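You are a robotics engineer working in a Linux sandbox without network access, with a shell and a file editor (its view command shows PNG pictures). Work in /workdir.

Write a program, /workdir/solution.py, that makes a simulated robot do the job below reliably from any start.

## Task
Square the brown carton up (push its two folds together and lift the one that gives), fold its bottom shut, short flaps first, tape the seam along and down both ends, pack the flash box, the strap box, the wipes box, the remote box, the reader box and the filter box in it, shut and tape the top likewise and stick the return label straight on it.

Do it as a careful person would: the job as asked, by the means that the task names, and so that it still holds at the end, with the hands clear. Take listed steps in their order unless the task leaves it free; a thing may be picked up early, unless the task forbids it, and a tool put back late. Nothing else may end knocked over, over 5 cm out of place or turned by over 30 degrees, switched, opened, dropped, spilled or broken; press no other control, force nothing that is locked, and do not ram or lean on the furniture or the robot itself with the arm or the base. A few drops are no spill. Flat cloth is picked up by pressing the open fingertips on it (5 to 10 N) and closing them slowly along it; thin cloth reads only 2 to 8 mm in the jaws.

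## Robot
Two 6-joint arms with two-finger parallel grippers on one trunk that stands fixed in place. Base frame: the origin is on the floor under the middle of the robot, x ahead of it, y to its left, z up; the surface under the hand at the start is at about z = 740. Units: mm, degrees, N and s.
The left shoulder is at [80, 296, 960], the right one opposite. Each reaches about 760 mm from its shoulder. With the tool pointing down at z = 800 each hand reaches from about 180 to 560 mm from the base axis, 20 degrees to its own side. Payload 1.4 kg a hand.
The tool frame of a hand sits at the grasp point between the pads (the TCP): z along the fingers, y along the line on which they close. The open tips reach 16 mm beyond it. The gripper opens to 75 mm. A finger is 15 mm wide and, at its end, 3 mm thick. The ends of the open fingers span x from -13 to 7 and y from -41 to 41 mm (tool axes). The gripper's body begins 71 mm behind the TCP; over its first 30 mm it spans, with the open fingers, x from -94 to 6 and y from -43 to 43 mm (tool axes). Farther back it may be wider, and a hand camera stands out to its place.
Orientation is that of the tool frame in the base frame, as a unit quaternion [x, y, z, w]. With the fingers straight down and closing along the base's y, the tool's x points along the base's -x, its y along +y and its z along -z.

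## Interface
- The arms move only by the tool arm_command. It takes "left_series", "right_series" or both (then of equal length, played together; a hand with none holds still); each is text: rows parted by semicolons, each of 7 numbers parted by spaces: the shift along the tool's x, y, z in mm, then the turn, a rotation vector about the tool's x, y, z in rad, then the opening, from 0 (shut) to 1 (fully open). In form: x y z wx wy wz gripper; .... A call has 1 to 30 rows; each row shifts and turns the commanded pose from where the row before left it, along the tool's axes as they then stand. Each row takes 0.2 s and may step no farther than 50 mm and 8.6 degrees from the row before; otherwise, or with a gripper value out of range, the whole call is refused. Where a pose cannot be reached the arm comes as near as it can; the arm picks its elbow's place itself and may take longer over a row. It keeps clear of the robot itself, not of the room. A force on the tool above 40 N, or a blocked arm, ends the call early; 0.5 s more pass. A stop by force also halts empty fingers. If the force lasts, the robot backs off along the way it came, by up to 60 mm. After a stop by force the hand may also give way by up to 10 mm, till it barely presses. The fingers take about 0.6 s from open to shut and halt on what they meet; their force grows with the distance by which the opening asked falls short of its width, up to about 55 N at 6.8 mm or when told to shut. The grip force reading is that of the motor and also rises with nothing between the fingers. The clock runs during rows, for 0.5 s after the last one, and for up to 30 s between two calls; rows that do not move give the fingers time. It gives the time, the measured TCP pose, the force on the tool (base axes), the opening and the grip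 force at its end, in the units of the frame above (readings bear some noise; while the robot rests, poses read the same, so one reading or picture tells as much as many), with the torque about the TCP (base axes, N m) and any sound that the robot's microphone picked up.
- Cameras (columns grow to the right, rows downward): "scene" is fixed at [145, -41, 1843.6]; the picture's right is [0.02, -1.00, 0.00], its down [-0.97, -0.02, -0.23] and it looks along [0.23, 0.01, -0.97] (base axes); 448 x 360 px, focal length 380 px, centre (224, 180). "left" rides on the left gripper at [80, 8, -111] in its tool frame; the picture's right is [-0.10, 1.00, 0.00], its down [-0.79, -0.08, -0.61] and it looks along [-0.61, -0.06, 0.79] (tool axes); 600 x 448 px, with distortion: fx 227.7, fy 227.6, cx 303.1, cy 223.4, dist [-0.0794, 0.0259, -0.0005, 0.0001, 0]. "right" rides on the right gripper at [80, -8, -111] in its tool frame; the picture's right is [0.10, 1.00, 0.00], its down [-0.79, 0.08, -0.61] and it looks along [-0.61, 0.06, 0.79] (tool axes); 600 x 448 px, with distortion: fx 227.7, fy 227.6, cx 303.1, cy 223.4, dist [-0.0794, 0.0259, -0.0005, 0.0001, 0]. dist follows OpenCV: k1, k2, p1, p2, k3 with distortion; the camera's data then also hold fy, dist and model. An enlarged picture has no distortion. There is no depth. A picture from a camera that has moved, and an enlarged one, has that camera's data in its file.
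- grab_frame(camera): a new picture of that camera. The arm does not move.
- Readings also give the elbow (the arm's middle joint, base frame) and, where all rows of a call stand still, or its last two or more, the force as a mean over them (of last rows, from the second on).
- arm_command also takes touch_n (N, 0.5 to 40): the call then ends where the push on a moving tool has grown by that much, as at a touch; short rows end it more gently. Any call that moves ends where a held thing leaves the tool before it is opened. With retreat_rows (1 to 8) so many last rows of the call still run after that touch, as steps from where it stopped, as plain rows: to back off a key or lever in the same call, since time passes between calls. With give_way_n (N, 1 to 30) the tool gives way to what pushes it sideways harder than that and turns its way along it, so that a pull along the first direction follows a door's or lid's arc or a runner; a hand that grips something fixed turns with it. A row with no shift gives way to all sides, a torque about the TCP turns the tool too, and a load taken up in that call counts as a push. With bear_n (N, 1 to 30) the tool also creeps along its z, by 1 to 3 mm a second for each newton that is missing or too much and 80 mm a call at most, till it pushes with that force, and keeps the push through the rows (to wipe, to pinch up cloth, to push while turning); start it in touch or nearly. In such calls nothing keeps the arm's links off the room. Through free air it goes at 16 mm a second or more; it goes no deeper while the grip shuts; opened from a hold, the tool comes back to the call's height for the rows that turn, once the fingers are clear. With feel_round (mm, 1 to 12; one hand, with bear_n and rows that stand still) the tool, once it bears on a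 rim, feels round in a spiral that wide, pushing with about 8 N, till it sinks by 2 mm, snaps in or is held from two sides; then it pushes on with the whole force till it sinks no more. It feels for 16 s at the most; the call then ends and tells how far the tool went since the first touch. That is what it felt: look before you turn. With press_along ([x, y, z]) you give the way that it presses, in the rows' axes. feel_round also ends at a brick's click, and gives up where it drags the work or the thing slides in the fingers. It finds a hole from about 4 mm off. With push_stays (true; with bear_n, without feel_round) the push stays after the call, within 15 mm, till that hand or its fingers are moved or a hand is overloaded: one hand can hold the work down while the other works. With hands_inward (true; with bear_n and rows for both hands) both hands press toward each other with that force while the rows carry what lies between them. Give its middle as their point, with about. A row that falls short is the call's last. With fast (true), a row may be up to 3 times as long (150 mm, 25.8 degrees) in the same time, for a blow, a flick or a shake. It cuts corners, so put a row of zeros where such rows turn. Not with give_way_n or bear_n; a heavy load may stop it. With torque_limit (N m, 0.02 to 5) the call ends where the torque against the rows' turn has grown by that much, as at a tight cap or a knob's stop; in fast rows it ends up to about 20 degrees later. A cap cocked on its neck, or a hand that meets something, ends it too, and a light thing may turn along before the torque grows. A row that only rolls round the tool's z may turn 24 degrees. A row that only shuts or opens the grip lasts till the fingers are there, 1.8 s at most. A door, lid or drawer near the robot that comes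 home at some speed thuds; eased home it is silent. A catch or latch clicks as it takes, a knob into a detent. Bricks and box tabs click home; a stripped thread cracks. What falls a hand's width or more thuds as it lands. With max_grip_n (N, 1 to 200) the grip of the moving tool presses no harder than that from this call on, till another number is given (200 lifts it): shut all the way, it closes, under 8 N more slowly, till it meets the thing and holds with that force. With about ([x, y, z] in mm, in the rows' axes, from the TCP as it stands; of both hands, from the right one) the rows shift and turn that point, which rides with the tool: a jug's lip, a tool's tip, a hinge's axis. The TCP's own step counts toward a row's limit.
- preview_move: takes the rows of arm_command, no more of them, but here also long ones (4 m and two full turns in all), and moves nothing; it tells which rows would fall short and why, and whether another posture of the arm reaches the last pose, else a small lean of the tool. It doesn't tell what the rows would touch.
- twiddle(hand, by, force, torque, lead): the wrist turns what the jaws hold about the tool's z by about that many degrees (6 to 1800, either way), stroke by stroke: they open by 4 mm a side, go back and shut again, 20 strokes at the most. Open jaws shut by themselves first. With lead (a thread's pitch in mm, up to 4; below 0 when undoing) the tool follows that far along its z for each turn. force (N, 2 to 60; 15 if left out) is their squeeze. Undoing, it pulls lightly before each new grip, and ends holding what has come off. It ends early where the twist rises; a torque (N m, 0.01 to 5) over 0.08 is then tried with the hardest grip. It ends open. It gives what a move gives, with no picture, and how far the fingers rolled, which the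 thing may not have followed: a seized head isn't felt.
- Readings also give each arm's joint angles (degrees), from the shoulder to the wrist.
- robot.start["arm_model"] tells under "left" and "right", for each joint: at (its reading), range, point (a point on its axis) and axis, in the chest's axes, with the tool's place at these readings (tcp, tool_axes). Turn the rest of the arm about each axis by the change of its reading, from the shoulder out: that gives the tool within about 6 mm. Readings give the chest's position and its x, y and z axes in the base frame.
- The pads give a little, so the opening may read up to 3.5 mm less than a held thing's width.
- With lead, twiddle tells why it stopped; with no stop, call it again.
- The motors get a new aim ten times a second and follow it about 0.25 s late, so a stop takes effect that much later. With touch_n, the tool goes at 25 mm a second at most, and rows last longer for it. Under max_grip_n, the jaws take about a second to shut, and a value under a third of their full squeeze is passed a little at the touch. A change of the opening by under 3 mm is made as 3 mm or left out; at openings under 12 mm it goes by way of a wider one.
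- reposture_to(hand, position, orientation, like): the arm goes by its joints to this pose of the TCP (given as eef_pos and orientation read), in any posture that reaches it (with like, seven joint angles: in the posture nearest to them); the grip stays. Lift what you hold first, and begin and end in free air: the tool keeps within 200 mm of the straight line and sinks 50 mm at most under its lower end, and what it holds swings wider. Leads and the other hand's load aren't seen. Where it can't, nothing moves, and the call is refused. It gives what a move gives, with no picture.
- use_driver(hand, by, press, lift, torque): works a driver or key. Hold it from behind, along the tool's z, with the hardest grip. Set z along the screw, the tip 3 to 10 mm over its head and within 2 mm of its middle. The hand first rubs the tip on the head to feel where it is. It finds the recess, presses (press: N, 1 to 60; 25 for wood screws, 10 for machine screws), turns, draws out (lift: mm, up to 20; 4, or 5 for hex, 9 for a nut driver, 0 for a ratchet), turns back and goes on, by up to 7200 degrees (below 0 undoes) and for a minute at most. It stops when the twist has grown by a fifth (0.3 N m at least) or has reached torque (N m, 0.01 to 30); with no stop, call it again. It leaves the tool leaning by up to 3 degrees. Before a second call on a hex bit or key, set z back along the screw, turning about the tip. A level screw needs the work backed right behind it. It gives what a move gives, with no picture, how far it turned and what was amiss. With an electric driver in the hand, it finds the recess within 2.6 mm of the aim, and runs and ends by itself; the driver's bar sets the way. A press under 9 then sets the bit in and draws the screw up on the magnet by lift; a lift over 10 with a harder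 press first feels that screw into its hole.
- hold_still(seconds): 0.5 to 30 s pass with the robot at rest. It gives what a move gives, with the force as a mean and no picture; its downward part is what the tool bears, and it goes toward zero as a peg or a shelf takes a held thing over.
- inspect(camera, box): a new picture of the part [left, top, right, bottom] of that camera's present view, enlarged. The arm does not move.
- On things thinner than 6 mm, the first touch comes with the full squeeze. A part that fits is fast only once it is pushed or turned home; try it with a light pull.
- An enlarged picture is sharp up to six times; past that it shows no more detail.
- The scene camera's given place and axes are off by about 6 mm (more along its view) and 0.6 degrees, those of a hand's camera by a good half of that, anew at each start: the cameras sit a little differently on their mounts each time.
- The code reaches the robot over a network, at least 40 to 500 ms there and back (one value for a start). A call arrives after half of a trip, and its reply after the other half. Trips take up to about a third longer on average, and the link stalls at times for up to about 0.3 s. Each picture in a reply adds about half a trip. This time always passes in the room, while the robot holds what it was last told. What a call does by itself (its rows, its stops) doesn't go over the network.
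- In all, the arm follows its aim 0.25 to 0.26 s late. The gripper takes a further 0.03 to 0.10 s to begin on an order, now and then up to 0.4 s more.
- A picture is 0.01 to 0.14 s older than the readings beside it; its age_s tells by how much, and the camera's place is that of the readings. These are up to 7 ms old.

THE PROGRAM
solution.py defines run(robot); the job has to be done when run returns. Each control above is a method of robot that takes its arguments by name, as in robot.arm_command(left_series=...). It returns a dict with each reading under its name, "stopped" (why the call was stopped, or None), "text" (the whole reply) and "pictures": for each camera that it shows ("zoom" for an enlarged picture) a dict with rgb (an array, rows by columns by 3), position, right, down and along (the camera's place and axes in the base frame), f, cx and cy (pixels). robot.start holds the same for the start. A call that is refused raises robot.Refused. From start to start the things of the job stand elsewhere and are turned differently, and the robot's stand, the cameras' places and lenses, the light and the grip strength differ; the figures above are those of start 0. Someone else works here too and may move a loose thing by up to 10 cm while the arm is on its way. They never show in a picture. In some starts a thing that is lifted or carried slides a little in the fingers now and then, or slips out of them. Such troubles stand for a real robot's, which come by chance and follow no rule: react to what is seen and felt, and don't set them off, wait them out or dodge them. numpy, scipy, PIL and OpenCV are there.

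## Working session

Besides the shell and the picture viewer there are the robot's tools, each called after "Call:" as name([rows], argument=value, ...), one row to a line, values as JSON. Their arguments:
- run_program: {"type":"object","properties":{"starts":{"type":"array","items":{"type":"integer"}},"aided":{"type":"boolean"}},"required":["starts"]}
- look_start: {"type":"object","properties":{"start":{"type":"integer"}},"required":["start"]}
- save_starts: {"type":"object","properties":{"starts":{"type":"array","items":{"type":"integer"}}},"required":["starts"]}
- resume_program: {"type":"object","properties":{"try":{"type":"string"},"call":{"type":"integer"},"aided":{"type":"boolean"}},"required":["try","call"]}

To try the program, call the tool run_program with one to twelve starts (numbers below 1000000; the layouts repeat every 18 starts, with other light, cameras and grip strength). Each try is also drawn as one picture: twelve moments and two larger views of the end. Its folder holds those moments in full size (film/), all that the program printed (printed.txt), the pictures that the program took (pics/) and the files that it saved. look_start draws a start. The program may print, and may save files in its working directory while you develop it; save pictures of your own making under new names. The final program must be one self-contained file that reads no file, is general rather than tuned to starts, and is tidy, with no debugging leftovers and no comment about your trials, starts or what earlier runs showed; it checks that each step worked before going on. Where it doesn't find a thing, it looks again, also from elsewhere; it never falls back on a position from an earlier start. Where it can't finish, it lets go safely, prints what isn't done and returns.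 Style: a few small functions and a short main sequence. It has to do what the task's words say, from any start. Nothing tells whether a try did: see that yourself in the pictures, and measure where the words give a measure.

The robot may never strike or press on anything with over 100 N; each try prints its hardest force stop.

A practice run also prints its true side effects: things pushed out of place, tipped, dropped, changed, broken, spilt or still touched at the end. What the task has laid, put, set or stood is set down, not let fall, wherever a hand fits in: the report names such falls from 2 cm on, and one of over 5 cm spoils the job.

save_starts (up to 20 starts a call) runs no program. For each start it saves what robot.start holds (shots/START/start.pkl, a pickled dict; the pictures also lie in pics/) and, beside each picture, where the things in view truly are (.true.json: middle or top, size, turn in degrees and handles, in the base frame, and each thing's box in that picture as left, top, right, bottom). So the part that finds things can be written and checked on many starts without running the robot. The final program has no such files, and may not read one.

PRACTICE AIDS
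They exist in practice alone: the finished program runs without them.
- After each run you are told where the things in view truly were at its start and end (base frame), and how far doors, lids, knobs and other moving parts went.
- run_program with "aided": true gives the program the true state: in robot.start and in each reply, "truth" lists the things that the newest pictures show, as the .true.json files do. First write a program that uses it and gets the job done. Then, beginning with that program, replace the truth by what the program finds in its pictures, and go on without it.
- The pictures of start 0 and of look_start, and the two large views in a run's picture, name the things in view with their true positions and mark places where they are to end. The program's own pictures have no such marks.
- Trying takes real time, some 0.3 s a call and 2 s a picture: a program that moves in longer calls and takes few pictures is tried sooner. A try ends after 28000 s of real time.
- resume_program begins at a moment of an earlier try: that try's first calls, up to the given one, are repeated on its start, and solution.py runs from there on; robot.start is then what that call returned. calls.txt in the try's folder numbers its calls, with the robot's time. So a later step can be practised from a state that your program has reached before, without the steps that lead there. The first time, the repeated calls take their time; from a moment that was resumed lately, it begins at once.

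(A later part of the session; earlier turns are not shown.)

```bash
cd /workdir; ls; ls src dev tools; wc -l src/*.py; cat src/1_arm.py
```

```text
dev
pics
runs
shots
solution.py
src
start0
tools
dev:
M7.pkl
M7b.pkl
X7.pkl
__pycache__
ba0.py
ba1.py
ba2.py
ba3.py
c0.pk
c2.pk
c39.pk
c44.pk
c45.pk
c53.pk
ca.py
cal0.pkl
cal1.pkl
cal11.pkl
cal2.pkl
cal3.pkl
calib.py
chk.py
chk2.py
col.py
col2.py
dry.py
exp.py
exp_old.py
fc.py
fc2.py
fc3.py
hooks.py
kin.py
lay.pk
lay.py
lay2.py
lib.py
look.py
okq.pkl
pick_poses.py
scan.py
scan2.py
scan3.py
scan4.py
scan5.py
sol.py
steps.py
t.py
x0.pk
x2.pk

src:
1_arm.py
2_rig.py
3_see.py
4_things.py
5_bench.py

tools:
build
fe
l
mont.py
pm.py
s
  219 src/1_arm.py
  203 src/2_rig.py
  200 src/3_see.py
  143 src/4_things.py
  143 src/5_bench.py
  908 total
"""Sets up a flat carton, tapes its bottom, packs six boxes, tapes its top and labels it.

Lengths are in mm, angles in degrees and forces in N. All places are in the calibrated base frame.
"""
import itertools
import re
from collections import namedtuple

import cv2
import numpy as np
from scipy.optimize import least_squares
from scipy.spatial.transform import Rotation


class Failed(Exception):
    """A step could not be done."""


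# ---------------------------------------------------------------- geometry

X, Y, Z = np.eye(3)
ZERO = np.zeros(3)
DOWN = np.diag([-1., 1., -1.])
TABLE = 740
RANDOM = np.random.default_rng(0)


def vec(*values):
    return np.array(values, float)


def norm(v):
    return np.linalg.norm(v, axis=-1)


def sin(deg):
    return np.sin(np.radians(deg))


def cos(deg):
    return np.cos(np.radians(deg))


def atan2(y, x):
    return np.degrees(np.arctan2(y, x))


def wrap(deg, period=360):
    return (deg + period / 2) % period - period / 2


def rot(axis, deg):
    """Rotation matrices about a unit axis, for one angle or an array of them."""
    cross = np.array([[0, -axis[2], axis[1]], [axis[2], 0, -axis[0]], [-axis[1], axis[0], 0]])
    deg = np.asarray(deg, float)[..., None, None]
    return np.eye(3) + sin(deg) * cross + (1 - cos(deg)) * (cross @ cross)


def rotvec(R):
    return Rotation.from_matrix(R).as_rotvec(degrees=True)


def turned(v):
    return Rotation.from_rotvec(v, degrees=True).as_matrix()


def lean(left=0, ahead=0, yaw=0):
    """Tool pointing down, its top leaning to the left and its tip ahead, all turned by yaw."""
    return rot(Z, yaw) @ rot(X, -left) @ rot(Y, -ahead) @ DOWN


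def corners(low, high):
    return np.array(list(itertools.product(*zip(low, high))), float)


class Place(namedtuple('Place', 'x y yaw')):
    """A frame that lies level; heights in it are those of the base frame."""

    @property
    def R(self):
        return rot(Z, self.yaw)

    def at(self, *local):
        return self.world(vec(*local))

    def world(self, points):
        return points @ self.R.T + vec(self.x, self.y, 0)

    def local(self, points):
        return (points - vec(self.x, self.y, 0)) @ self.R

    def moved(self, x=0, y=0, yaw=0):
        return Place(*self.at(x, y, 0)[:2], self.yaw + yaw)

    def facing(self, yaw, period=180):
        """The same place, described with the one of its equivalent turns that is nearest to yaw."""
        return self._replace(yaw=yaw + wrap(self.yaw - yaw, period))


class Block(namedtuple('Block', 'place low high')):
    """An upright box between two corners, which are given in a place's frame."""

    def distance(self, points):
        local = self.place.local(points)
        out = np.maximum(vec(*self.low) - local, local - vec(*self.high))
        return norm(np.maximum(out, 0)) + np.minimum(out.max(-1), 0)

    def corners(self):
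        return self.place.world(corners(self.low, self.high))


# ---------------------------------------------------------------- arm model

LEFT, RIGHT = HANDS = 'left', 'right'
SIDE = {LEFT: 1, RIGHT: -1}
AXES = np.array([Z, Y, Y, Y, X, Z])
LINKS = np.array([(20, 0, 0), (0, 0, 264), (-60, 0, 245), (0, 0, 73.9), (0, 0, 0), (43.9, 0, 166.4)])
LOWER, UPPER = vec(-140, -88, 20, -88, -88, -118), vec(140, 118, 168, 88, 88, 118)
SERVO_GIVE = np.degrees(1 / vec(80, 80, 80, 10, 10, 10))  # degrees per N m, shown by the readings
GEAR_GIVE = vec(0, .035, 0, .3, .3, 0)  # degrees per N m, hidden from the readings
WEIGHTS = [(1, 13.7, (0, 0, 132)), (2, 9.8, (-30, 0, 122)), (3, 4.4, (0, 0, 37)), (4, 3.9, (0, 0, 38)),
           (5, 6.9, (0, 0, 95))]  # joint, weight and where it acts in that joint's frame
LINK_BALLS = [(1, (0, 0, 130, 45)), (2, (0, 0, 0, 55)), (2, (-55, 0, 70, 42)), (2, (-60, 0, 150, 42)),
              (3, (0, 0, 0, 42)), (4, (0, 0, 0, 35)), (3, (-55, 0, 74, 38))]
HAND_BALLS = np.array([(-20, 20, -80, 28), (-20, -20, -80, 28), (-70, 20, -85, 28), (-70, -20, -85, 28),
                       (-44, 0, -120, 32), (87, 0, -125, 20), (50, 0, -125, 12), (15, 0, -125, 12)], float)
FINGER_BALLS = np.array([(-3, 1, 8, 9), (-12, 4, -14, 16), (-20, 8, -45, 22), (-62, 8, -50, 24)], float)
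TIP = vec(-2, 0, 17)
ORIGIN = Place(0, 0, 0)
TRUNK = [Block(ORIGIN, (-300, -420, 0), (150, 420, 890)), Block(ORIGIN, (-150, -70, 0), (30, 70, 2000))]


def shoulder(hand):
    return vec(60, 300 * SIDE[hand], 960)


def chain(hand, q):
    """Origin and axes of each joint's frame, and last of the tool."""
    p, R, frames = shoulder(hand) + np.zeros(np.shape(q)[:-1] + (3,)), np.eye(3), []
    for axis, link, angle in zip(AXES, LINKS, np.moveaxis(q, -1, 0)):
        R = R @ rot(axis, angle)
        frames.append((p, R))
        p = p + R @ link
    return frames + [(p, R)]


def forward(hand, q):
    return chain(hand, q)[-1]


def inverse(hand, p, R):
    """Joint angles for a tool pose; out of reach, the elbow's angle falls below its limit."""
    wrist = p - R @ LINKS[5] - shoulder(hand)
    swing = atan2(wrist[..., 1], wrist[..., 0])
    M = rot(Z, -swing) @ R
    pitch = wrap(atan2(M[..., 0, 2], M[..., 2, 2]) - 120) + 120
    tilt = -np.degrees(np.arcsin(np.clip(M[..., 1, 2], -1, 1)))
    M = rot(X, -tilt) @ rot(Y, -pitch) @ M
    out, up = norm(wrist[..., :2]) - 20 - 73.9 * sin(pitch), wrist[..., 2] - 73.9 * cos(pitch)
    upper, fore = norm(LINKS[1:3])
    stretch = (out ** 2 + up ** 2 - upper ** 2 - fore ** 2) / (2 * upper * fore)
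    bend = np.degrees(np.arccos(np.clip(stretch, -1, 1))) - 100 * np.maximum(stretch - 1, 0)
    lift = atan2(out, up) - atan2(fore * sin(bend), upper + fore * cos(bend))
    bend = bend + atan2(60, 245)
    return np.stack([swing, lift, bend, pitch - lift - bend, tilt, atan2(M[..., 1, 0], M[..., 0, 0])], -1)


def slack(q):
    """Degrees that are left before the first joint limit."""
    return np.minimum(q - LOWER, UPPER - q).min(-1)


def torques(frames, point, force, last=5):
    """Joint torques (N m) from a force at a point of the link behind the joint last."""
    return np.stack([(R @ axis * np.cross(point - p, force)).sum(-1) * (joint <= last)
                     for joint, (axis, (p, R)) in enumerate(zip(AXES, frames))], -1) / 1000


def sag(hand, q):
    frames = chain(hand, q)
    return GEAR_GIVE * sum(torques(frames, frames[joint][0] + frames[joint][1] @ vec(*at), -weight * Z, joint)
                           for joint, weight, at in WEIGHTS)


def balls(hand, q, opening, held=()):
    """Middles and radii of balls that cover an arm and what it holds."""
    frames = chain(hand, q)
    finger = FINGER_BALLS + vec(0, opening / 2, 0, 0)
    parts = LINK_BALLS + [(6, ball) for ball in (*HAND_BALLS, *finger, *(finger * vec(1, -1, 1, 1)), *held)]
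    middles = [frames[joint][0] + frames[joint][1] @ vec(*ball[:3]) for joint, ball in parts]
    return np.stack(middles, -2), vec(*(ball[3] for _, ball in parts))


class Way(namedtuple('Way', 'p R grip force at', defaults=(0, ZERO, TIP))):
    """Puts the tool's point at on p, with the axes R, the jaws grip mm apart, pushing with force."""

    @property
    def tcp(self):
        return self.p - self.R @ self.at

    def joints(self, hand):
        return inverse(hand, self.tcp, self.R)

    def but(self, shift=ZERO, **changes):
        return self._replace(p=self.p + shift, **changes)

    def toward(self, end, count):
        """Evenly spaced ways from this one to end."""
        p, turn = self.tcp + self.R @ end.at, rotvec(self.R.T @ end.R)
        return [Way(p + u * (end.p - p), self.R @ turned(u * turn), end.grip,
                    self.force + u * (end.force - self.force), end.at) for u in np.arange(1, count + 1) / count]


def joint_way(hand, q, grip=0):
    return Way(*forward(hand, q), grip, ZERO, ZERO)


Load = namedtuple('Load', 'weight middle balls', defaults=(0, ZERO, ()))  # in the tool's frame
```

```bash
cd /workdir; cat src/2_rig.py
```

```text
# ---------------------------------------------------------------- moving

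RESTS = [vec(swing, -8, 110, 72, 0, 0) for swing in (20, 60, 105)]


class Arm:
    """One arm: its calibration, its last readings and what it was last told."""

    def __init__(self, hand, reply):
        self.hand, self.offsets, self.mount, self.load = hand, np.zeros(6), np.zeros(6), Load()
        self.read(reply)
        self.mounted = Lens.of(reply['pictures'][hand], self.reading)
        self.aim, self.sent = Way(ZERO, DOWN, self.width), None
        self.adopt()

    def read(self, reply):
        hand, side = self.hand, SIDE[self.hand]
        swing, lift, _, bend, pitch, tilt, roll = reply[hand + '_joint angles']
        self.q = vec(-side * swing, lift, bend, pitch, -side * (tilt - 90), -side * roll)
        self.reading = vec(*reply[hand + '_eef_pos']), Rotation.from_quat(reply[hand + '_orientation']).as_matrix()
        self.force, self.width = vec(*reply[hand + '_wrist_force']), reply[hand + '_gripper_width']

    def adopt(self):
        """Takes the measured pose as the commanded one, as the robot does after a stop."""
        self.sent, self.aim = self.reading, Way(*self.pose(), self.aim.grip, ZERO, ZERO)

    def burden(self, q, force=ZERO, at=TIP):
        frames = chain(self.hand, q)
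        p, R = frames[-1]
        return torques(frames, p + R @ self.load.middle, -self.load.weight * Z) - torques(frames, p + R @ at, force)

    def joints(self):
        return self.q + self.offsets + sag(self.hand, self.q) + GEAR_GIVE * self.burden(self.q)

    def pose(self):
        return forward(self.hand, self.joints())

    def point(self, at=TIP):
        p, R = self.pose()
        return p + R @ at

    def command(self, way):
        """The pose to ask for so that the soft arm takes up a way and pushes as it says."""
        q = way.joints(self.hand)
        q = q - self.offsets - sag(self.hand, q) - (SERVO_GIVE + GEAR_GIVE) * self.burden(q, way.force, way.at)
        return forward(self.hand, np.clip(q, LOWER + 1, UPPER - 1))

    def balls(self, q=None, grip=None):
        return balls(self.hand, self.joints() if q is None else q, self.width if grip is None else grip,
                     self.load.balls)


def row_text(start, end, grip):
    (p0, R0), (p1, R1) = start, end
    return ' '.join('%.5f' % v for v in (*(R0.T @ (p1 - p0)), *np.radians(rotvec(R0.T @ R1)), min(grip / 75, 1)))


def rows_between(start, end, step, turn):
    return int(max(norm(end[0] - start[0]) / step, norm(rotvec(start[1].T @ end[1])) / turn)) + 1


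class Rig:
    """The robot with its calibration, and the obstacles that it knows of."""

    def __init__(self, robot):
        self.robot, self.heard, self.moving = robot, [], False
        self.arms = {hand: Arm(hand, robot.start) for hand in HANDS}
        self.left, self.right = self.arms.values()
        self.scene, self.scene_error = Lens.of(robot.start['pictures']['scene']), np.zeros(6)
        self.wood = {}
        self.blocks = {'table': [Block(ORIGIN, (0, -900, 0), (900, 900, 825)),
                                 Block(ORIGIN, (575, -900, 0), (1500, 900, 1100))]}

    def call(self, name, **arguments):
        reply = getattr(self.robot, name)(**arguments)
        for arm in self.arms.values():
            arm.read(reply)
        self.moving = name == 'arm_command'
        self.heard += re.findall(r'\w+', reply.get('heard', ''))
        return reply

    def wait(self, seconds=.5):
        self.call('hold_still', seconds=seconds)

    def move(self, step=15, turn=7, left=(), right=(), **options):
        """Leads one hand or both through their ways, in step. Gives the reason if they were stopped."""
        paths = {arm: ways for arm, ways in ((self.left, left), (self.right, right)) if ways}
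        rows, last = [], [(arm.aim, arm.sent) for arm in paths]
        for ends in zip(*paths.values()):
            count = max(max(rows_between((a.tcp, a.R), (b.tcp, b.R), step, turn), int(norm(b.force - a.force) / 3) + 1)
                        for (a, _), b in zip(last, ends))
            for ways in zip(*(a.toward(b, count) for (a, _), b in zip(last, ends))):
                poses = [arm.command(way) for arm, way in zip(paths, ways)]
                parts = max(rows_between(sent, pose, 48, 8.4) for (_, sent), pose in zip(last, poses))
                steps = [Way(*sent, at=ZERO).toward(Way(*pose, at=ZERO), parts) for (_, sent), pose in zip(last, poses)]
                rows += [[(way, part[:2]) for way, part in zip(ways, row)] for row in zip(*steps)]
                last = rows[-1]
        for first in range(0, len(rows), 30):
            stopped = self.play(dict(zip(paths, zip(*rows[first:first + 30]))), options)
            if stopped:
                return stopped
        return None

    def play(self, rows, options):
        poses = {arm: [arm.sent] + [pose for _, pose in rows[arm]] for arm in rows}
        series = {arm.hand + '_series': ';'.join(row_text(before, pose, way.grip)
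                                                 for before, (way, pose) in zip(poses[arm], rows[arm])) for arm in rows}
        reply = self.call('arm_command', **series, **options)
        stopped = reply['stopped']
        for arm in self.arms.values():
            if arm in rows:
                arm.aim, arm.sent = rows[arm][-1]
            if stopped or any(key.startswith(arm.hand + ' hand out of reach') for key in reply):
                arm.adopt()
            row = arm in rows and stopped and "row's line" in stopped and re.search(r'in row (\d+)', stopped)
            if row:
                (start, _), (end, R) = poses[arm][int(row[1]) - 1:int(row[1]) + 1]
                line = end - start
                arm.sent = start + line * ((arm.reading[0] - start) @ line) / max(line @ line, 1e-6), R
        return stopped

    def go(self, hand, *ways, **options):
        return self.move(**{hand: ways}, **options)

    def clearance(self, hand, q, grip, ignore=()):
        """Least distance from an arm in the postures q to the obstacles and the other arm."""
        middles, radii = self.arms[hand].balls(q, grip)
        blocks = TRUNK + [block for name in self.blocks if name not in ignore for block in self.blocks[name]]
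        gaps = [block.distance(middles) - radii for block in blocks]
        for name, other in self.arms.items():
            if name != hand and name not in ignore:
                gaps += [norm(middles - middle) - radii - radius for middle, radius in zip(*other.balls())]
        return np.min(gaps, (0, -1))

    def route(self, hand, start, end, grip):
        """Postures that lead from start to end with room to spare, by as short a way as is found."""
        def judged(stops):
            u = np.linspace(0, 1, 14)[:, None]
            q = (stops[:, :-1, None] * (1 - u) + stops[:, 1:, None] * u).reshape(len(stops), -1, 6)
            away = np.minimum(abs(q - start).max(-1) + rooms[0], abs(q - end).max(-1) + rooms[1])
            lack = np.maximum(np.minimum(away - 3, 25) - self.clearance(hand, q, grip), 0).max(-1)
            cost = norm(np.diff(stops, axis=1) * vec(1, 1, 1, .6, .6, .4)).sum(-1) + 12 * lack
            return stops[cost.argmin()], lack[cost.argmin()]

        rooms = self.clearance(hand, np.array([start, end]), grip)
        best, lack = judged(np.linspace(start, end, 4)[None])
        for spread in (12, 25, 12, 40, 20, 8, 50, 25, 12, 6):
            if lack < 2:
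                break
            stops = np.repeat(best[None], 80, 0)
            stops[1:, 1:3] += spread * (RANDOM.normal(size=(79, 1, 6)) + RANDOM.normal(size=(79, 2, 6))) / 1.4
            stops[:, 1:3] = np.clip(stops[:, 1:3], LOWER + 5, UPPER - 5)
            best, lack = judged(stops)
        if lack > 20:
            raise Failed(f'there is no free way for the {hand} arm')
        return best

    def travel(self, hand, way):
        """Takes a hand through free air to a way, round what is known to stand there."""
        arm = self.arms[hand]
        start, end = (np.clip(w.joints(hand), LOWER, UPPER) for w in (arm.aim, way))
        stops = self.route(hand, start, end, max(arm.width, way.grip))
        postures = [q for a, b in zip(stops, stops[1:]) for q in np.linspace(a, b, int(abs(b - a).max() / 6) + 2)[1:]]
        stopped = self.go(hand, *(joint_way(hand, q, way.grip) for q in postures[:-1]), way, step=48, turn=8.4)
        if stopped:
            raise Failed(f'the {hand} arm was stopped on its way')

    def rest(self, hand, level=0):
        """Draws an empty arm back, the farther the higher the level."""
        arm, way = self.arms[hand], joint_way(hand, RESTS[level] * vec(SIDE[hand], 1, 1, 1, 1, 1))
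        if norm(arm.aim.tcp - way.tcp) > 1:
            self.travel(hand, way)

    def lens(self, camera, given=None):
        """A camera's lens as calibrated, for its whole picture or for the given uncorrected one."""
        arm = self.arms.get(camera)
        if arm:
            return (given or arm.mounted).nudged(arm.mount).carried(*arm.pose())
        return (given or self.scene).nudged(self.scene_error)

    def picture(self, points, camera):
        """An enlarged picture of the room round these points, and its uncorrected lens."""
        lens = self.lens(camera)
        pixels = np.clip(lens.project(points), 0, lens.size)
        half = lens.size / 2 * np.clip((np.ptp(pixels, axis=0) / lens.size).max(), 1 / 7, 1)
        middle = np.clip((pixels.min(0) + pixels.max(0)) / 2, half, lens.size - half)
        shot = self.robot.inspect(camera=camera, box=[int(v) for v in (*(middle - half), *(middle + half))])
        picture = shot['pictures']['zoom']
        return picture['rgb'], Lens.of(picture, self.arms[camera].reading if camera in HANDS else None)

    def view(self, points, camera='scene', arms_too=False):
        """A sorted picture of the room round these points, taken at rest; the arms count as unseen."""
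        if self.moving:
            self.wait()
        rgb, given = self.picture(points, camera)
        lens = self.lens(camera, given)
        if camera not in self.wood:
            self.wood[camera] = wood_tint(rgb, lens)
        kinds = sort_pixels(rgb, lens, self.wood[camera])
        for arm in () if arms_too else self.arms.values():
            blank(kinds, lens, *balls(arm.hand, arm.joints(), arm.width))
        return View(lens, kinds, given)
```

```bash
cd /workdir; cat src/3_see.py
```

```text
# ---------------------------------------------------------------- seeing

class Lens(namedtuple('Lens', 'position axes f centre size')):
    """A pinhole camera; the columns of axes are the picture's right, its down and the line of sight."""

    @staticmethod
    def of(picture, tool=None):
        """A picture's lens, in the base frame or in that of a tool with this pose."""
        axes = np.column_stack([picture['right'], picture['down'], picture['along']])
        lens = Lens(vec(*picture['position']), Rotation.from_matrix(axes).as_matrix(), picture['f'],
                    vec(picture['cx'], picture['cy']), vec(*picture['rgb'].shape[1::-1]))
        return lens.carried(-tool[0] @ tool[1], tool[1].T) if tool else lens

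    def depth(self, points):
        return (points - self.position) @ self.axes[:, 2]

    def project(self, points):
        local = (points - self.position) @ self.axes
        return self.centre + self.f * local[..., :2] / np.maximum(local[..., 2:], 20)

    def lift(self, pixels, height):
        """The points at a height that are seen at these pixels."""
        flat = (np.asarray(pixels) - self.centre) / self.f
        rays = flat @ self.axes[:, :2].T + self.axes[:, 2]
        return self.position + rays * (height - self.position[2]) / rays[..., 2:]

    def carried(self, p, R):
        return self._replace(position=p + R @ self.position, axes=R @ self.axes)

    def nudged(self, error):
        return self._replace(position=self.position + error[:3], axes=turned(error[3:]) @ self.axes)


def hidden(eye, points, middles, radii):
    """Tells for each point whether one of the balls lies between it and the eye."""
    rays = points - eye
    far = norm(rays)[..., None]
    along = np.clip((rays / far) @ (middles - eye).T, 0, far)
    return (norm(eye + along[..., None] * (rays / far)[..., None, :] - middles) < radii).any(-1)



UNSEEN, WOOD, CARD, TAPE, TEAL, RED, GREEN, BLUE, YELLOW, GREY, DARK, WHITE = KINDS = range(12)
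TINTS = [(WOOD, 0, 0), (CARD, .12, .15), (TAPE, .28, .42), (TAPE, .36, .8), (TEAL, -.4, -.14), (TEAL, -.27, -.14),
         (RED, .42, -.12), (RED, .8, -.05), (GREEN, -.6, .2), (GREEN, -.3, .05), (BLUE, -.6, -.65), (BLUE, -.28, -.4),
         (YELLOW, .1, 1.1), (YELLOW, .03, .6), (GREY, -.08, -.16)]  # log red/green, log green/blue, against the table's
SHADES = {WOOD: 0, CARD: -.45, TEAL: -.8}  # log brightness against the table's


def tones(rgb):
    """Log brightness and tint of each pixel."""
    logs = np.log(cv2.GaussianBlur(rgb.astype(np.float32), (0, 0), .8) + 3)
    return logs.mean(-1), -np.diff(logs, axis=-1)


def table_pixels(lens):
    """Tells which pixels show the middle of the table, or what lies on it."""
    points = lens.lift(np.indices(lens.size.astype(int)).T + .5, TABLE)
    return (lens.depth(points) > 0) & (abs(points[..., :2] - (580, 50)) < (230, 520)).all(-1)


def wood_tint(rgb, lens):
    """The table's tint in a camera: the commonest one round that of pale wood."""
    tints, middle = tones(rgb)[1][table_pixels(lens)], vec(.09, .18)
    for reach in (.15, .1, .06, .06, .04, .04):
        middle = np.median(tints[norm(tints - middle) < reach], 0)
    return middle


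def sort_pixels(rgb, lens, wood):
    """The kind of stuff that each pixel shows."""
    light, tint = tones(rgb)
    known = np.array(TINTS, np.float32)
    kinds = known[norm(tint[..., None, :] - (known[:, 1:] + wood)).argmin(-1), 0].astype(np.uint8)
    for region in (table_pixels(lens), True):
        levels = np.concatenate([light[region & (kinds == kind)] - shade for kind, shade in SHADES.items()])
        if len(levels) > 10000:
            break
    light = light - np.percentile(levels if len(levels) else light, 65)
    kinds[(kinds == GREY) & (light > -.3)] = WHITE
    kinds[np.isin(kinds, (GREY, WOOD)) & (light < -.8) | (kinds == TEAL) & (light < -1.5)] = DARK
    return kinds


def blank(kinds, lens, middles, radii):
    """Marks as unseen what may be one of these balls."""
    cover = np.zeros_like(kinds)
    for middle, radius in zip(middles, radii):
        if lens.depth(middle) > radius:
            size = lens.f * (radius / lens.depth(middle) + .012)
            cv2.circle(cover, lens.project(middle).astype(int).tolist(), int(size), 1, -1)
    kinds[(cover > 0) & np.isin(kinds, (GREY, DARK, WHITE))] = UNSEEN


def paint(own, also=(), either=()):
    """What each kind of pixel counts for a part that covers it."""
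    worth = np.full(len(KINDS), -1.)
    worth[[UNSEEN, *either]], worth[list(also)], worth[list(own)] = 0, .4, 1
    return worth


def posed(shape, p, R):
    return [(p + points @ R.T, worth) for points, worth in shape]


class View(namedtuple('View', 'lens kinds given')):
    """A sorted picture. A shape is a list of convex parts (points, paint), of which the later ones hide the earlier."""

    def drawn(self, shape):
        canvas = np.zeros_like(self.kinds)
        for number, (points, _) in enumerate(shape, 1):
            outline = cv2.convexHull((16 * self.lens.project(points) - 8).astype(np.int32))
            cv2.fillConvexPoly(canvas, outline, number, shift=4)
        return canvas

    def areas(self, shape):
        """The area, in square mm, of each kind of stuff that each part covers."""
        bins = [len(shape) + 1, len(KINDS)]
        counts = cv2.calcHist([self.drawn(shape), self.kinds], [0, 1], None, bins, [0, bins[0], 0, bins[1]])[1:]
        return counts * (self.lens.depth(shape[0][0].mean(0)) / self.lens.f) ** 2

    def score(self, shape):
        return (self.areas(shape) * [worth for _, worth in shape]).sum()

    def match(self, shape):
        """How well the visible part of a shape agrees with the picture, from -1 to 1."""
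        return self.score(shape) / (self.areas(shape)[:, 1:].sum() + 20)

    def seen(self, shape):
        """The share of a shape that is neither hidden nor outside the picture."""
        wide = self._replace(lens=self.lens._replace(f=self.lens.f / 4, centre=(self.lens.centre + 1.5 * self.lens.size) / 4))
        return min(((self.drawn(shape) > 0) & (self.kinds > 0)).sum() / (16 * (wide.drawn(shape) > 0).sum() + 1), 1)

    def marks(self, shape, pose, reach):
        """Rows of a point on a shape's outline, the pixel near it that shows this edge, and the edge's normal."""
        canvas, rows = self.drawn(posed(shape, *pose)), []
        for points, worth in shape:
            pixels = self.lens.project(pose[0] + points @ pose[1].T)
            ring = cv2.convexHull(pixels.astype(np.float32), returnPoints=False)[:, 0]
            for a, b in zip(ring, np.roll(ring, -1)):
                count, line = int(min(norm(points[b] - points[a]) / 2.5, 6) + .5), pixels[b] - pixels[a]
                for u in (np.arange(count) + .5) / max(count, 1):
                    at, normal = points[a] + u * (points[b] - points[a]), vec(line[1], -line[0]) / (norm(line) + 1e-9)
                    pixel = self.edge(pose[0] + pose[1] @ at, normal, worth, reach, canvas)
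                    rows += [] if pixel is None else [(*at, *pixel, *normal)]
        return np.array(rows)

    def edge(self, point, normal, worth, reach, canvas):
        """The pixel within reach of a point, along the normal, where a part ends against a light ground."""
        span = int(reach * self.lens.f / max(self.lens.depth(point), 60)) + 4
        pixels = self.lens.project(point) + np.arange(-span, span, .5)[:, None] * normal
        if self.lens.depth(point) < 60 or (pixels < 0).any() or (pixels >= self.lens.size).any():
            return None
        column, row = pixels.astype(int).T
        kinds = self.kinds[row, column]
        inside, outside = worth[kinds] == 1, (worth[kinds] < 0) & (kinds != DARK) & (kinds != GREY)
        gain = np.cumsum(1. * inside - outside)
        best = np.flatnonzero(gain == gain.max())
        k = int(best.mean())
        if canvas[row[2 * span + 6], column[2 * span + 6]] or np.ptp(best) > 4 or not 5 < k < len(gain) - 6:
            return None
        clean = inside[max(k - 10, 0):k - 1].mean() > .8 and outside[k + 2:k + 12].mean() > .8
        return pixels[k] + normal / 4 if clean else None

    def blobs(self, kinds, height, least):
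        """Where the patches of these kinds lie that are larger than least, if they are at this height."""
        _, _, stats, middles = cv2.connectedComponentsWithStats(np.isin(self.kinds, kinds).astype(np.uint8))
        points = self.lens.lift(middles[1:] + .5, height)
        areas = stats[1:, cv2.CC_STAT_AREA] * (norm(points - self.lens.position) / self.lens.f) ** 2
        return [points[k] for k in np.argsort(-areas) if areas[k] > least and REGION.distance(points[k]) < 0][:6]


REGION = Block(ORIGIN, (160, -800, 0), (720, 800, 2000))


def climb(worth, start, steps, halvings=4):
    """Seeks the numbers for which worth is greatest, by steps that grow ever shorter."""
    x, moves = vec(*start), np.diag(vec(*steps))
    best = worth(x)
    for _ in range(halvings + 1):
        for _ in range(12):
            before = x
            for move in (*moves, *-moves, None):
                trial = x + (x - before if move is None else move)
                if (value := worth(trial)) > best:
                    x, best = trial, value
            if x is before:
                break
        moves = moves / 2
    return x


def fit(views, model, start, steps, halvings=4, spread=np.inf):
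    """The model's numbers that agree best with the views; spread tells how far they should stray from start."""
    def worth(x):
        shape = model(*x)
        return sum(view.score(shape) for view in views) - 30 * (((x - start) / spread) ** 2).sum()

    return climb(worth, start, steps, halvings)
```

```bash
cd /workdir; cat src/4_things.py; cat src/5_bench.py
```

```text
# ---------------------------------------------------------------- the things of the job

NEUTRAL, COLOURED = (GREY, DARK, WHITE), (RED, GREEN, BLUE, YELLOW)
BROWN = paint([CARD, TAPE], either=[*COLOURED, DARK])
ROLLER = vec(238.5, -33.5, 0)  # in the gun's frame: x from the handle to the head, z across
GUN_LEVEL = 769

# shape and solids are in the thing's frame; clue: kinds of pixel, the point that they show and their least area
Thing = namedtuple('Thing', 'name shape solids clue yaws match')


def drum(x, y, radius, half):
    return np.array([(x + radius * cos(a), y + radius * sin(a), z) for a in range(0, 360, 18) for z in (-half, half)])


def placed(shape, x, y, yaw):
    return posed(shape, vec(x, y, 0), rot(Z, yaw))


def box_thing(name, length, width, height, kinds):
    low, high = (-length / 2, -width / 2, 744), (length / 2, width / 2, 744 + height)
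    shape = [(corners(low, high), paint(kinds, set(NEUTRAL) - set(kinds)))]
    return Thing(name + ' box', shape, [(low, high)], (kinds, (0, 0, 744 + height), 500), range(-90, 90, 15), .7)


GUN_SHAPE = [(drum(235, -32.5, 11.5, 27), paint([DARK], [TAPE, CARD, GREY])),
             (corners((-57, -9.5, -15), (70, 9.5, 15)), paint([RED])),
             (drum(131, 26, 54, 25), paint([TAPE, RED], [CARD]))]
GUN = Thing('tape gun', posed(GUN_SHAPE, GUN_LEVEL * Z, np.eye(3)),
            [((-57, -11, 0), (73, 11, 787)), ((77, -28, 0), (185, 80, 798)), ((170, -45, 0), (250, 20, 798))],
            ((TAPE,), (131, 26, 785), 500), range(-180, 180, 10), .65)
TRAY = Thing('tray', [(np.vstack([drum(x, y, 15, 6) for x in (-150, 150) for y in (-85, 85)]) + 746 * Z,
                       paint([TEAL], [*COLOURED, *NEUTRAL]))],
             [((-165, -100, 0), (165, 100, 753))], ((TEAL,), (0, 0, 746), 2000), range(-90, 90, 20), .55)
FLAT = Thing('carton', [(corners((-127, -260, 742), (127, 110, 750)), BROWN)], [((-127, -260, 0), (127, 110, 753))],
             ((CARD,), (0, -75, 746), 3000), range(-40, 41, 20), .85)
FEEDER = Thing('label feeder', [(corners((-24, -59, 740), (84, 59, 811)), paint([DARK, GREY], [TEAL], [WHITE])),
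                                (corners((-57, -38, 815), (57, 38, 815)), paint([WHITE], [GREY], [DARK]))],
               [((-57, -60, 0), (85, 60, 816))], ((WHITE,), (0, 0, 815), 1500), range(-60, 61, 20), .75)
LEAFLET = Thing('leaflet', [(np.array([(x, y, z) for x, z in ((0, 742), (134, 1005)) for y in (-210, 210)]),
                             paint([WHITE, CARD, TAPE], [GREY], [DARK])),
                            (corners((-40, -210, TABLE), (-2, 210, TABLE)), 3 * paint([], [], set(KINDS) - {WHITE}))],
                [((22 * k, -210, 0), (195, 210, 785 + 44 * k)) for k in range(6)], None, None, .3)
TOP = Thing('table', [(corners((0, -620, TABLE), (820, 620, TABLE)),
                       paint([WOOD], [CARD, TAPE, TEAL, *COLOURED], [WHITE]))],
            [((0, -620, 0), (820, 620, TABLE)), ((520, -620, 0), (820, 620, 880))], None, None, .4)
BOXES = [box_thing('flash', 88, 52, 40, (DARK, GREY)), box_thing('strap', 90, 44, 32, (RED,)),
         box_thing('wipes', 76, 48, 28, (GREEN,)), box_thing('remote', 74, 40, 26, (BLUE,)),
         box_thing('reader', 66, 42, 22, (WHITE, GREY)), box_thing('filter', 54, 54, 20, (YELLOW,))]


def fingers(width):
    sections = (16.5, (0, 6), 2.5), (13.5, (-4.5, 7), 3.8), (-15, (-29.6, 6.3), 10.8)
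    one = np.array([(x, width / 2 + y, z) for z, ends, thick in sections for x in ends for y in (0, thick)])
    return [(one * vec(1, side, 1), paint([DARK, GREY])) for side in (1, -1)]


def search(views, shape, starts):
    """The best place for a shape that is found from any of these starts."""
    def model(*x):
        return placed(shape, *x)

    def lack(x):
        return -sum(view.score(model(*x)) for view in views)

    tries = [fit(views, model, start, (12, 12, 6), 1) for start in sorted(starts, key=lack)[:4]]
    return Place(*fit(views, model, min(tries, key=lack), (4, 4, 2), 3))


def around(points, margin):
    return corners(points.min(0) - vec(margin, margin, 0), points.max(0) + vec(margin, margin, 0))


def points_of(shape):
    return np.vstack([points for points, _ in shape])


# ---------------------------------------------------------------- calibration

Shot = namedtuple('Shot', 'camera hand q width view')  # hand: the one whose fingers are shown, if any
ERROR_SIZES = vec(5, 5, 8, .5, .5, .5, *2 * (1, 1, 1, 2.5, 2.5, 2.5), *2 * (3, 3, 3, .3, .3, .3))


class Calibration:
    """Finds the errors of the scene camera, the joints and the hands' cameras from outlines in pictures."""

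    def __init__(self, shots, things, places):
        self.shots, self.shapes, self.places = shots, [thing.shape for thing in things], np.array(places)
        self.sizes = np.r_[ERROR_SIZES, np.full(self.places.size, 50)]
        self.errors, self.sightings = np.zeros(len(self.sizes)), []

    @staticmethod
    def split(errors):
        return errors[:6], dict(zip(HANDS, errors[6:18].reshape(2, 6))), dict(zip(HANDS, errors[18:30].reshape(2, 6)))

    def frames(self, errors):
        """For each shot its lens, and the poses of the things and last of the fingers."""
        scene, offsets, mounts = self.split(errors)
        things = [(vec(x, y, 0), rot(Z, yaw)) for x, y, yaw in self.places + errors[30:].reshape(-1, 3)]
        tools = {hand: zip(*forward(hand, np.array([s.q for s in self.shots if s.hand == hand]) + offsets[hand]))
                 for hand in HANDS}
        for shot in self.shots:
            tool, lens = shot.hand and next(tools[shot.hand]), shot.view.given
            yield (lens.nudged(mounts[shot.hand]).carried(*tool) if shot.camera in HANDS else lens.nudged(scene),
                   things + [tool])

    def gather(self, reach):
        """Pairs points on the outlines with pixels; without a reach, only those of the fingers in the scene."""
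        self.sightings = []
        for number, (shot, (lens, poses)) in enumerate(zip(self.shots, self.frames(self.errors))):
            view, found = shot.view._replace(lens=lens), {}
            if shot.hand and (reach or shot.camera == 'scene'):
                pose = poses[-1] if reach else self.seek_fingers(view, shot.width, *poses[-1])
                found[-1] = view.marks(fingers(shot.width), pose, .4 * (reach or 10))
            if reach and not (shot.hand and shot.camera == 'scene'):
                found.update({k: view.marks(shape, poses[k], reach) for k, shape in enumerate(self.shapes)})
            self.sightings += [(number, body, marks) for body, marks in found.items() if len(marks) > 2]

    @staticmethod
    def seek_fingers(view, width, p, R):
        halo = [(corners((-25, side * (width / 2 - 12), -2), (18, side * (width / 2 + 16), 28)),
                 paint([], either=set(KINDS) - {DARK, GREY})) for side in (1, -1)]
        shape, shifts = halo + fingers(width), itertools.product(range(-40, 41, 4), range(-40, 41, 4), [0])
        return max((p + view.lens.axes @ shift for shift in shifts), key=lambda p: view.score(posed(shape, p, R))), R

    def misses(self, errors):
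        frames, misses = list(self.frames(errors)), []
        for number, body, marks in self.sightings:
            lens, (p, R) = frames[number][0], frames[number][1][body]
            points = p + marks[:, :3] @ R.T
            misses.append(((lens.project(points) - marks[:, 3:5]) * marks[:, 5:]).sum(1) * lens.depth(points) / lens.f)
        return np.concatenate(misses)

    def solve(self):
        for reach in (0, 20, 10, 6):
            self.gather(reach)
            if len(self.sightings) < 8:
                raise Failed('the cameras do not show the fingers')
            self.errors = least_squares(lambda x: np.r_[self.misses(x) / 2.5, x / self.sizes], self.errors,
                                        loss='cauchy', x_scale=self.sizes, max_nfev=7).x
        return np.median(abs(self.misses(self.errors)))


# ---------------------------------------------------------------- looking and planning

ROOM = corners((-500, -1500, TABLE), (1500, 1500, TABLE))


class Bench(Rig):
    """The robot at the table, with the places where it has last seen the things."""

    def __init__(self, robot):
        super().__init__(robot)
        self.places = {}

    def note(self, thing, place):
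        self.places[thing.name] = place
        self.blocks[thing.name] = [Block(place, *solid) for solid in thing.solids]
        return place

    def forget(self, name):
        self.blocks.pop(name, None)
        self.places.pop(name, None)

    def postures(self, hand, count=30000):
        """Random postures that hold the tool, pointing downward, over the table."""
        q = RANDOM.uniform((-75, -25, 35, -72, -72, -108), (75, 75, 155, 80, 72, 108), (count, 6))
        p, R = forward(hand, q)
        q = q[(p[:, 0] > 240) & (p[:, 2] > 820) & (p[:, 2] < 1080) & (R[:, 2, 2] < -.1)]
        return q[self.clearance(hand, q, 75) > 22]

    def outlook(self, hand, point, side):
        """A posture in which a hand's camera sees a point from about this side, clear of the fingers."""
        q, lens = self.postures(hand), self.arms[hand].mounted
        p, R = forward(hand, q)
        eye = p + R @ lens.position
        sight = np.einsum('nij,ni->nj', R, point - eye) / norm(point - eye)[:, None]
        cost = norm(eye - point - 330 * side / norm(side)) + 600 * np.maximum(norm(sight - (-.15, 0, .99)) - .2, 0)
        return joint_way(hand, q[cost.argmin()], 75)

    def looks(self, points, near=(), free=()):
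        """Ever more views of some points: as the arms stand, with the free ones drawn back, and from their cameras."""
        middle = points.mean(0)
        yield [self.view(points, camera) for camera in ('scene', *near)]
        for hand in free:
            self.rest(hand, 2)
        views = [self.view(points)]
        yield views
        for side in (-.2, 0, 1), (-.5, .5, 1), (-.5, -.5, 1):
            for hand in sorted(free, key=lambda hand: norm(shoulder(hand) - middle))[:1]:
                self.travel(hand, self.outlook(hand, middle, vec(*side)))
                views = views[:1] + [self.view(points, hand)]
                yield views

    def guesses(self, thing, view):
        kinds, point, least = thing.clue
        spots = [spot for spot in view.blobs(kinds, point[2], least)
                 if self.blocks['table'][0].distance(spot * (1, 1, 0) + Z) < 0]
        return [Place(*spot[:2], yaw).moved(-point[0], -point[1]) for spot in spots for yaw in thing.yaws]

    def spot(self, thing, views, starts):
        """The place of a thing if these views show it well, else None."""
        place = search(views, thing.shape, starts) if starts else None
        shape = place and placed(thing.shape, *place)
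        if place and any(view.seen(shape) > .6 and view.match(shape) > thing.match for view in views):
            return place
        return None

    def find(self, thing, near=(), free=()):
        """Looks for a thing round its last place. near: hands whose cameras help; free: those that may be moved."""
        last = self.places[thing.name]
        points = points_of(placed(thing.shape, *last))
        for margin, movable in (30, ()), (130, free):
            for views in itertools.islice(self.looks(around(points, margin), near, movable), 5 if movable else 1):
                place = self.spot(thing, views, [last] + [x for view in views for x in self.guesses(thing, view)])
                if place and (margin > 100 or norm(vec(*place[:2]) - last[:2]) < margin):
                    return self.note(thing, place)
        raise Failed(f'the {thing.name} is not to be seen')

    def survey(self):
        """Finds the table and what lies on it in the scene camera's picture. Gives the things that it shows well."""
        view = self.view(ROOM)
        table = self.note(TOP, search([view], TOP.shape, [(x, y, 0) for x in (200, 300) for y in (0, 150)]))
        starts = [table.moved(x, y, yaw) for x in (410, 450, 490) for y in range(-100, 101, 50) for yaw in (-20, 0, 20)]
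        leaflet = search([view], LEAFLET.shape, starts)
        self.note(LEAFLET, leaflet if 380 < table.local(leaflet.at(0, 0, 0))[0] < 540 else table.moved(390))
        shown = []
        for thing in TRAY, FLAT, GUN, FEEDER:
            place = self.spot(thing, [view], self.guesses(thing, view))
            if place:
                shown.append(thing)
                self.note(thing, place)
        return view, shown

    def finger_postures(self, hand, backdrop, count):
        """Postures, unlike each other, in which the scene camera shows both fingertips against a light ground."""
        light = cv2.blur(np.isin(backdrop.kinds, (WOOD, CARD, WHITE)).astype(np.float32), (15, 15)) > .9
        q, lens = self.postures(hand, 60000), backdrop.lens
        p, R = forward(hand, q)
        tips = p[:, None] + vec((0, 40, 12), (0, -40, 12)) @ R.transpose(0, 2, 1)
        column, row = np.clip(lens.project(tips), 0, lens.size - 1).astype(int).T
        sight = abs(np.einsum('nij,ni->nj', R, p - lens.position)) / norm(p - lens.position)[:, None]
        ahead = p + (R @ (-.3, 0, .95)) * (p[:, 2:] - TABLE) / np.maximum(-R[:, 2:] @ (-.3, 0, .95), .1)
        good = (light[row, column].all(0) & (np.minimum(row, column).min(0) > 10) & (sight[:, 1] < .6)
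                & (sight[:, 2] < .8) & (p[:, 2] < 1000) & (REGION.distance(ahead) < -60) & (SIDE[hand] * p[:, 1] > -130))
        middles, radii = self.arms[hand].balls(q[good], 75)
        q = np.array([k for k, ends, m in zip(q[good], tips[good], middles)
                      if not hidden(lens.position, ends, m[:15], radii[:15] + 15).any()])
        if len(q) < count:
            raise Failed('the scene camera does not show the work place')
        chosen, weights = [q[0]], vec(2, 2, 1.5, 1, 1, .7)
        while len(chosen) < count:
            chosen.append(q[np.min([norm((q - k) * weights) for k in chosen], 0).argmax()])
        return chosen

    def finger_shots(self, hand, backdrop):
        arm, shots, chosen = self.arms[hand], [], self.finger_postures(hand, backdrop, 11)
        while chosen:
            q = chosen.pop(int(np.argmin([norm(k - arm.q) for k in chosen])))
            self.travel(hand, joint_way(hand, q, 75))
            for camera, points in ('scene', arm.point() + corners((-60,) * 3, (60,) * 3)), (hand, ROOM):
                view = self.view(points, camera, arms_too=True)
                shots.append(Shot(camera, hand, arm.joints() - arm.offsets, arm.width, view))
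        self.rest(hand, 2)
        return shots

    def calibrate(self):
        """Shows the fingers to the scene camera and the table to the hands' cameras, and solves for their errors."""
        for hand in HANDS:
            self.rest(hand, 2)
        backdrop, things = self.survey()
        self.blocks['unknown'] = [Block(self.places['table'], (0, -620, 0), (820, 620, 815))]
        shots = [Shot('scene', None, None, 0, self.view(around(points_of(placed(t.shape, *self.places[t.name])), 40)))
                 for t in things]
        for attempt in range(2):
            shots += [shot for hand in HANDS for shot in self.finger_shots(hand, backdrop)]
            calibration = Calibration(shots, things, [self.places[thing.name] for thing in things])
            if calibration.solve() < 1.6:
                break
        self.scene_error, offsets, mounts = calibration.split(calibration.errors)
        for hand, arm in self.arms.items():
            arm.offsets, arm.mount = offsets[hand], mounts[hand]
            arm.aim = Way(*arm.pose(), arm.aim.grip, ZERO, ZERO)
        del self.blocks['unknown']
```

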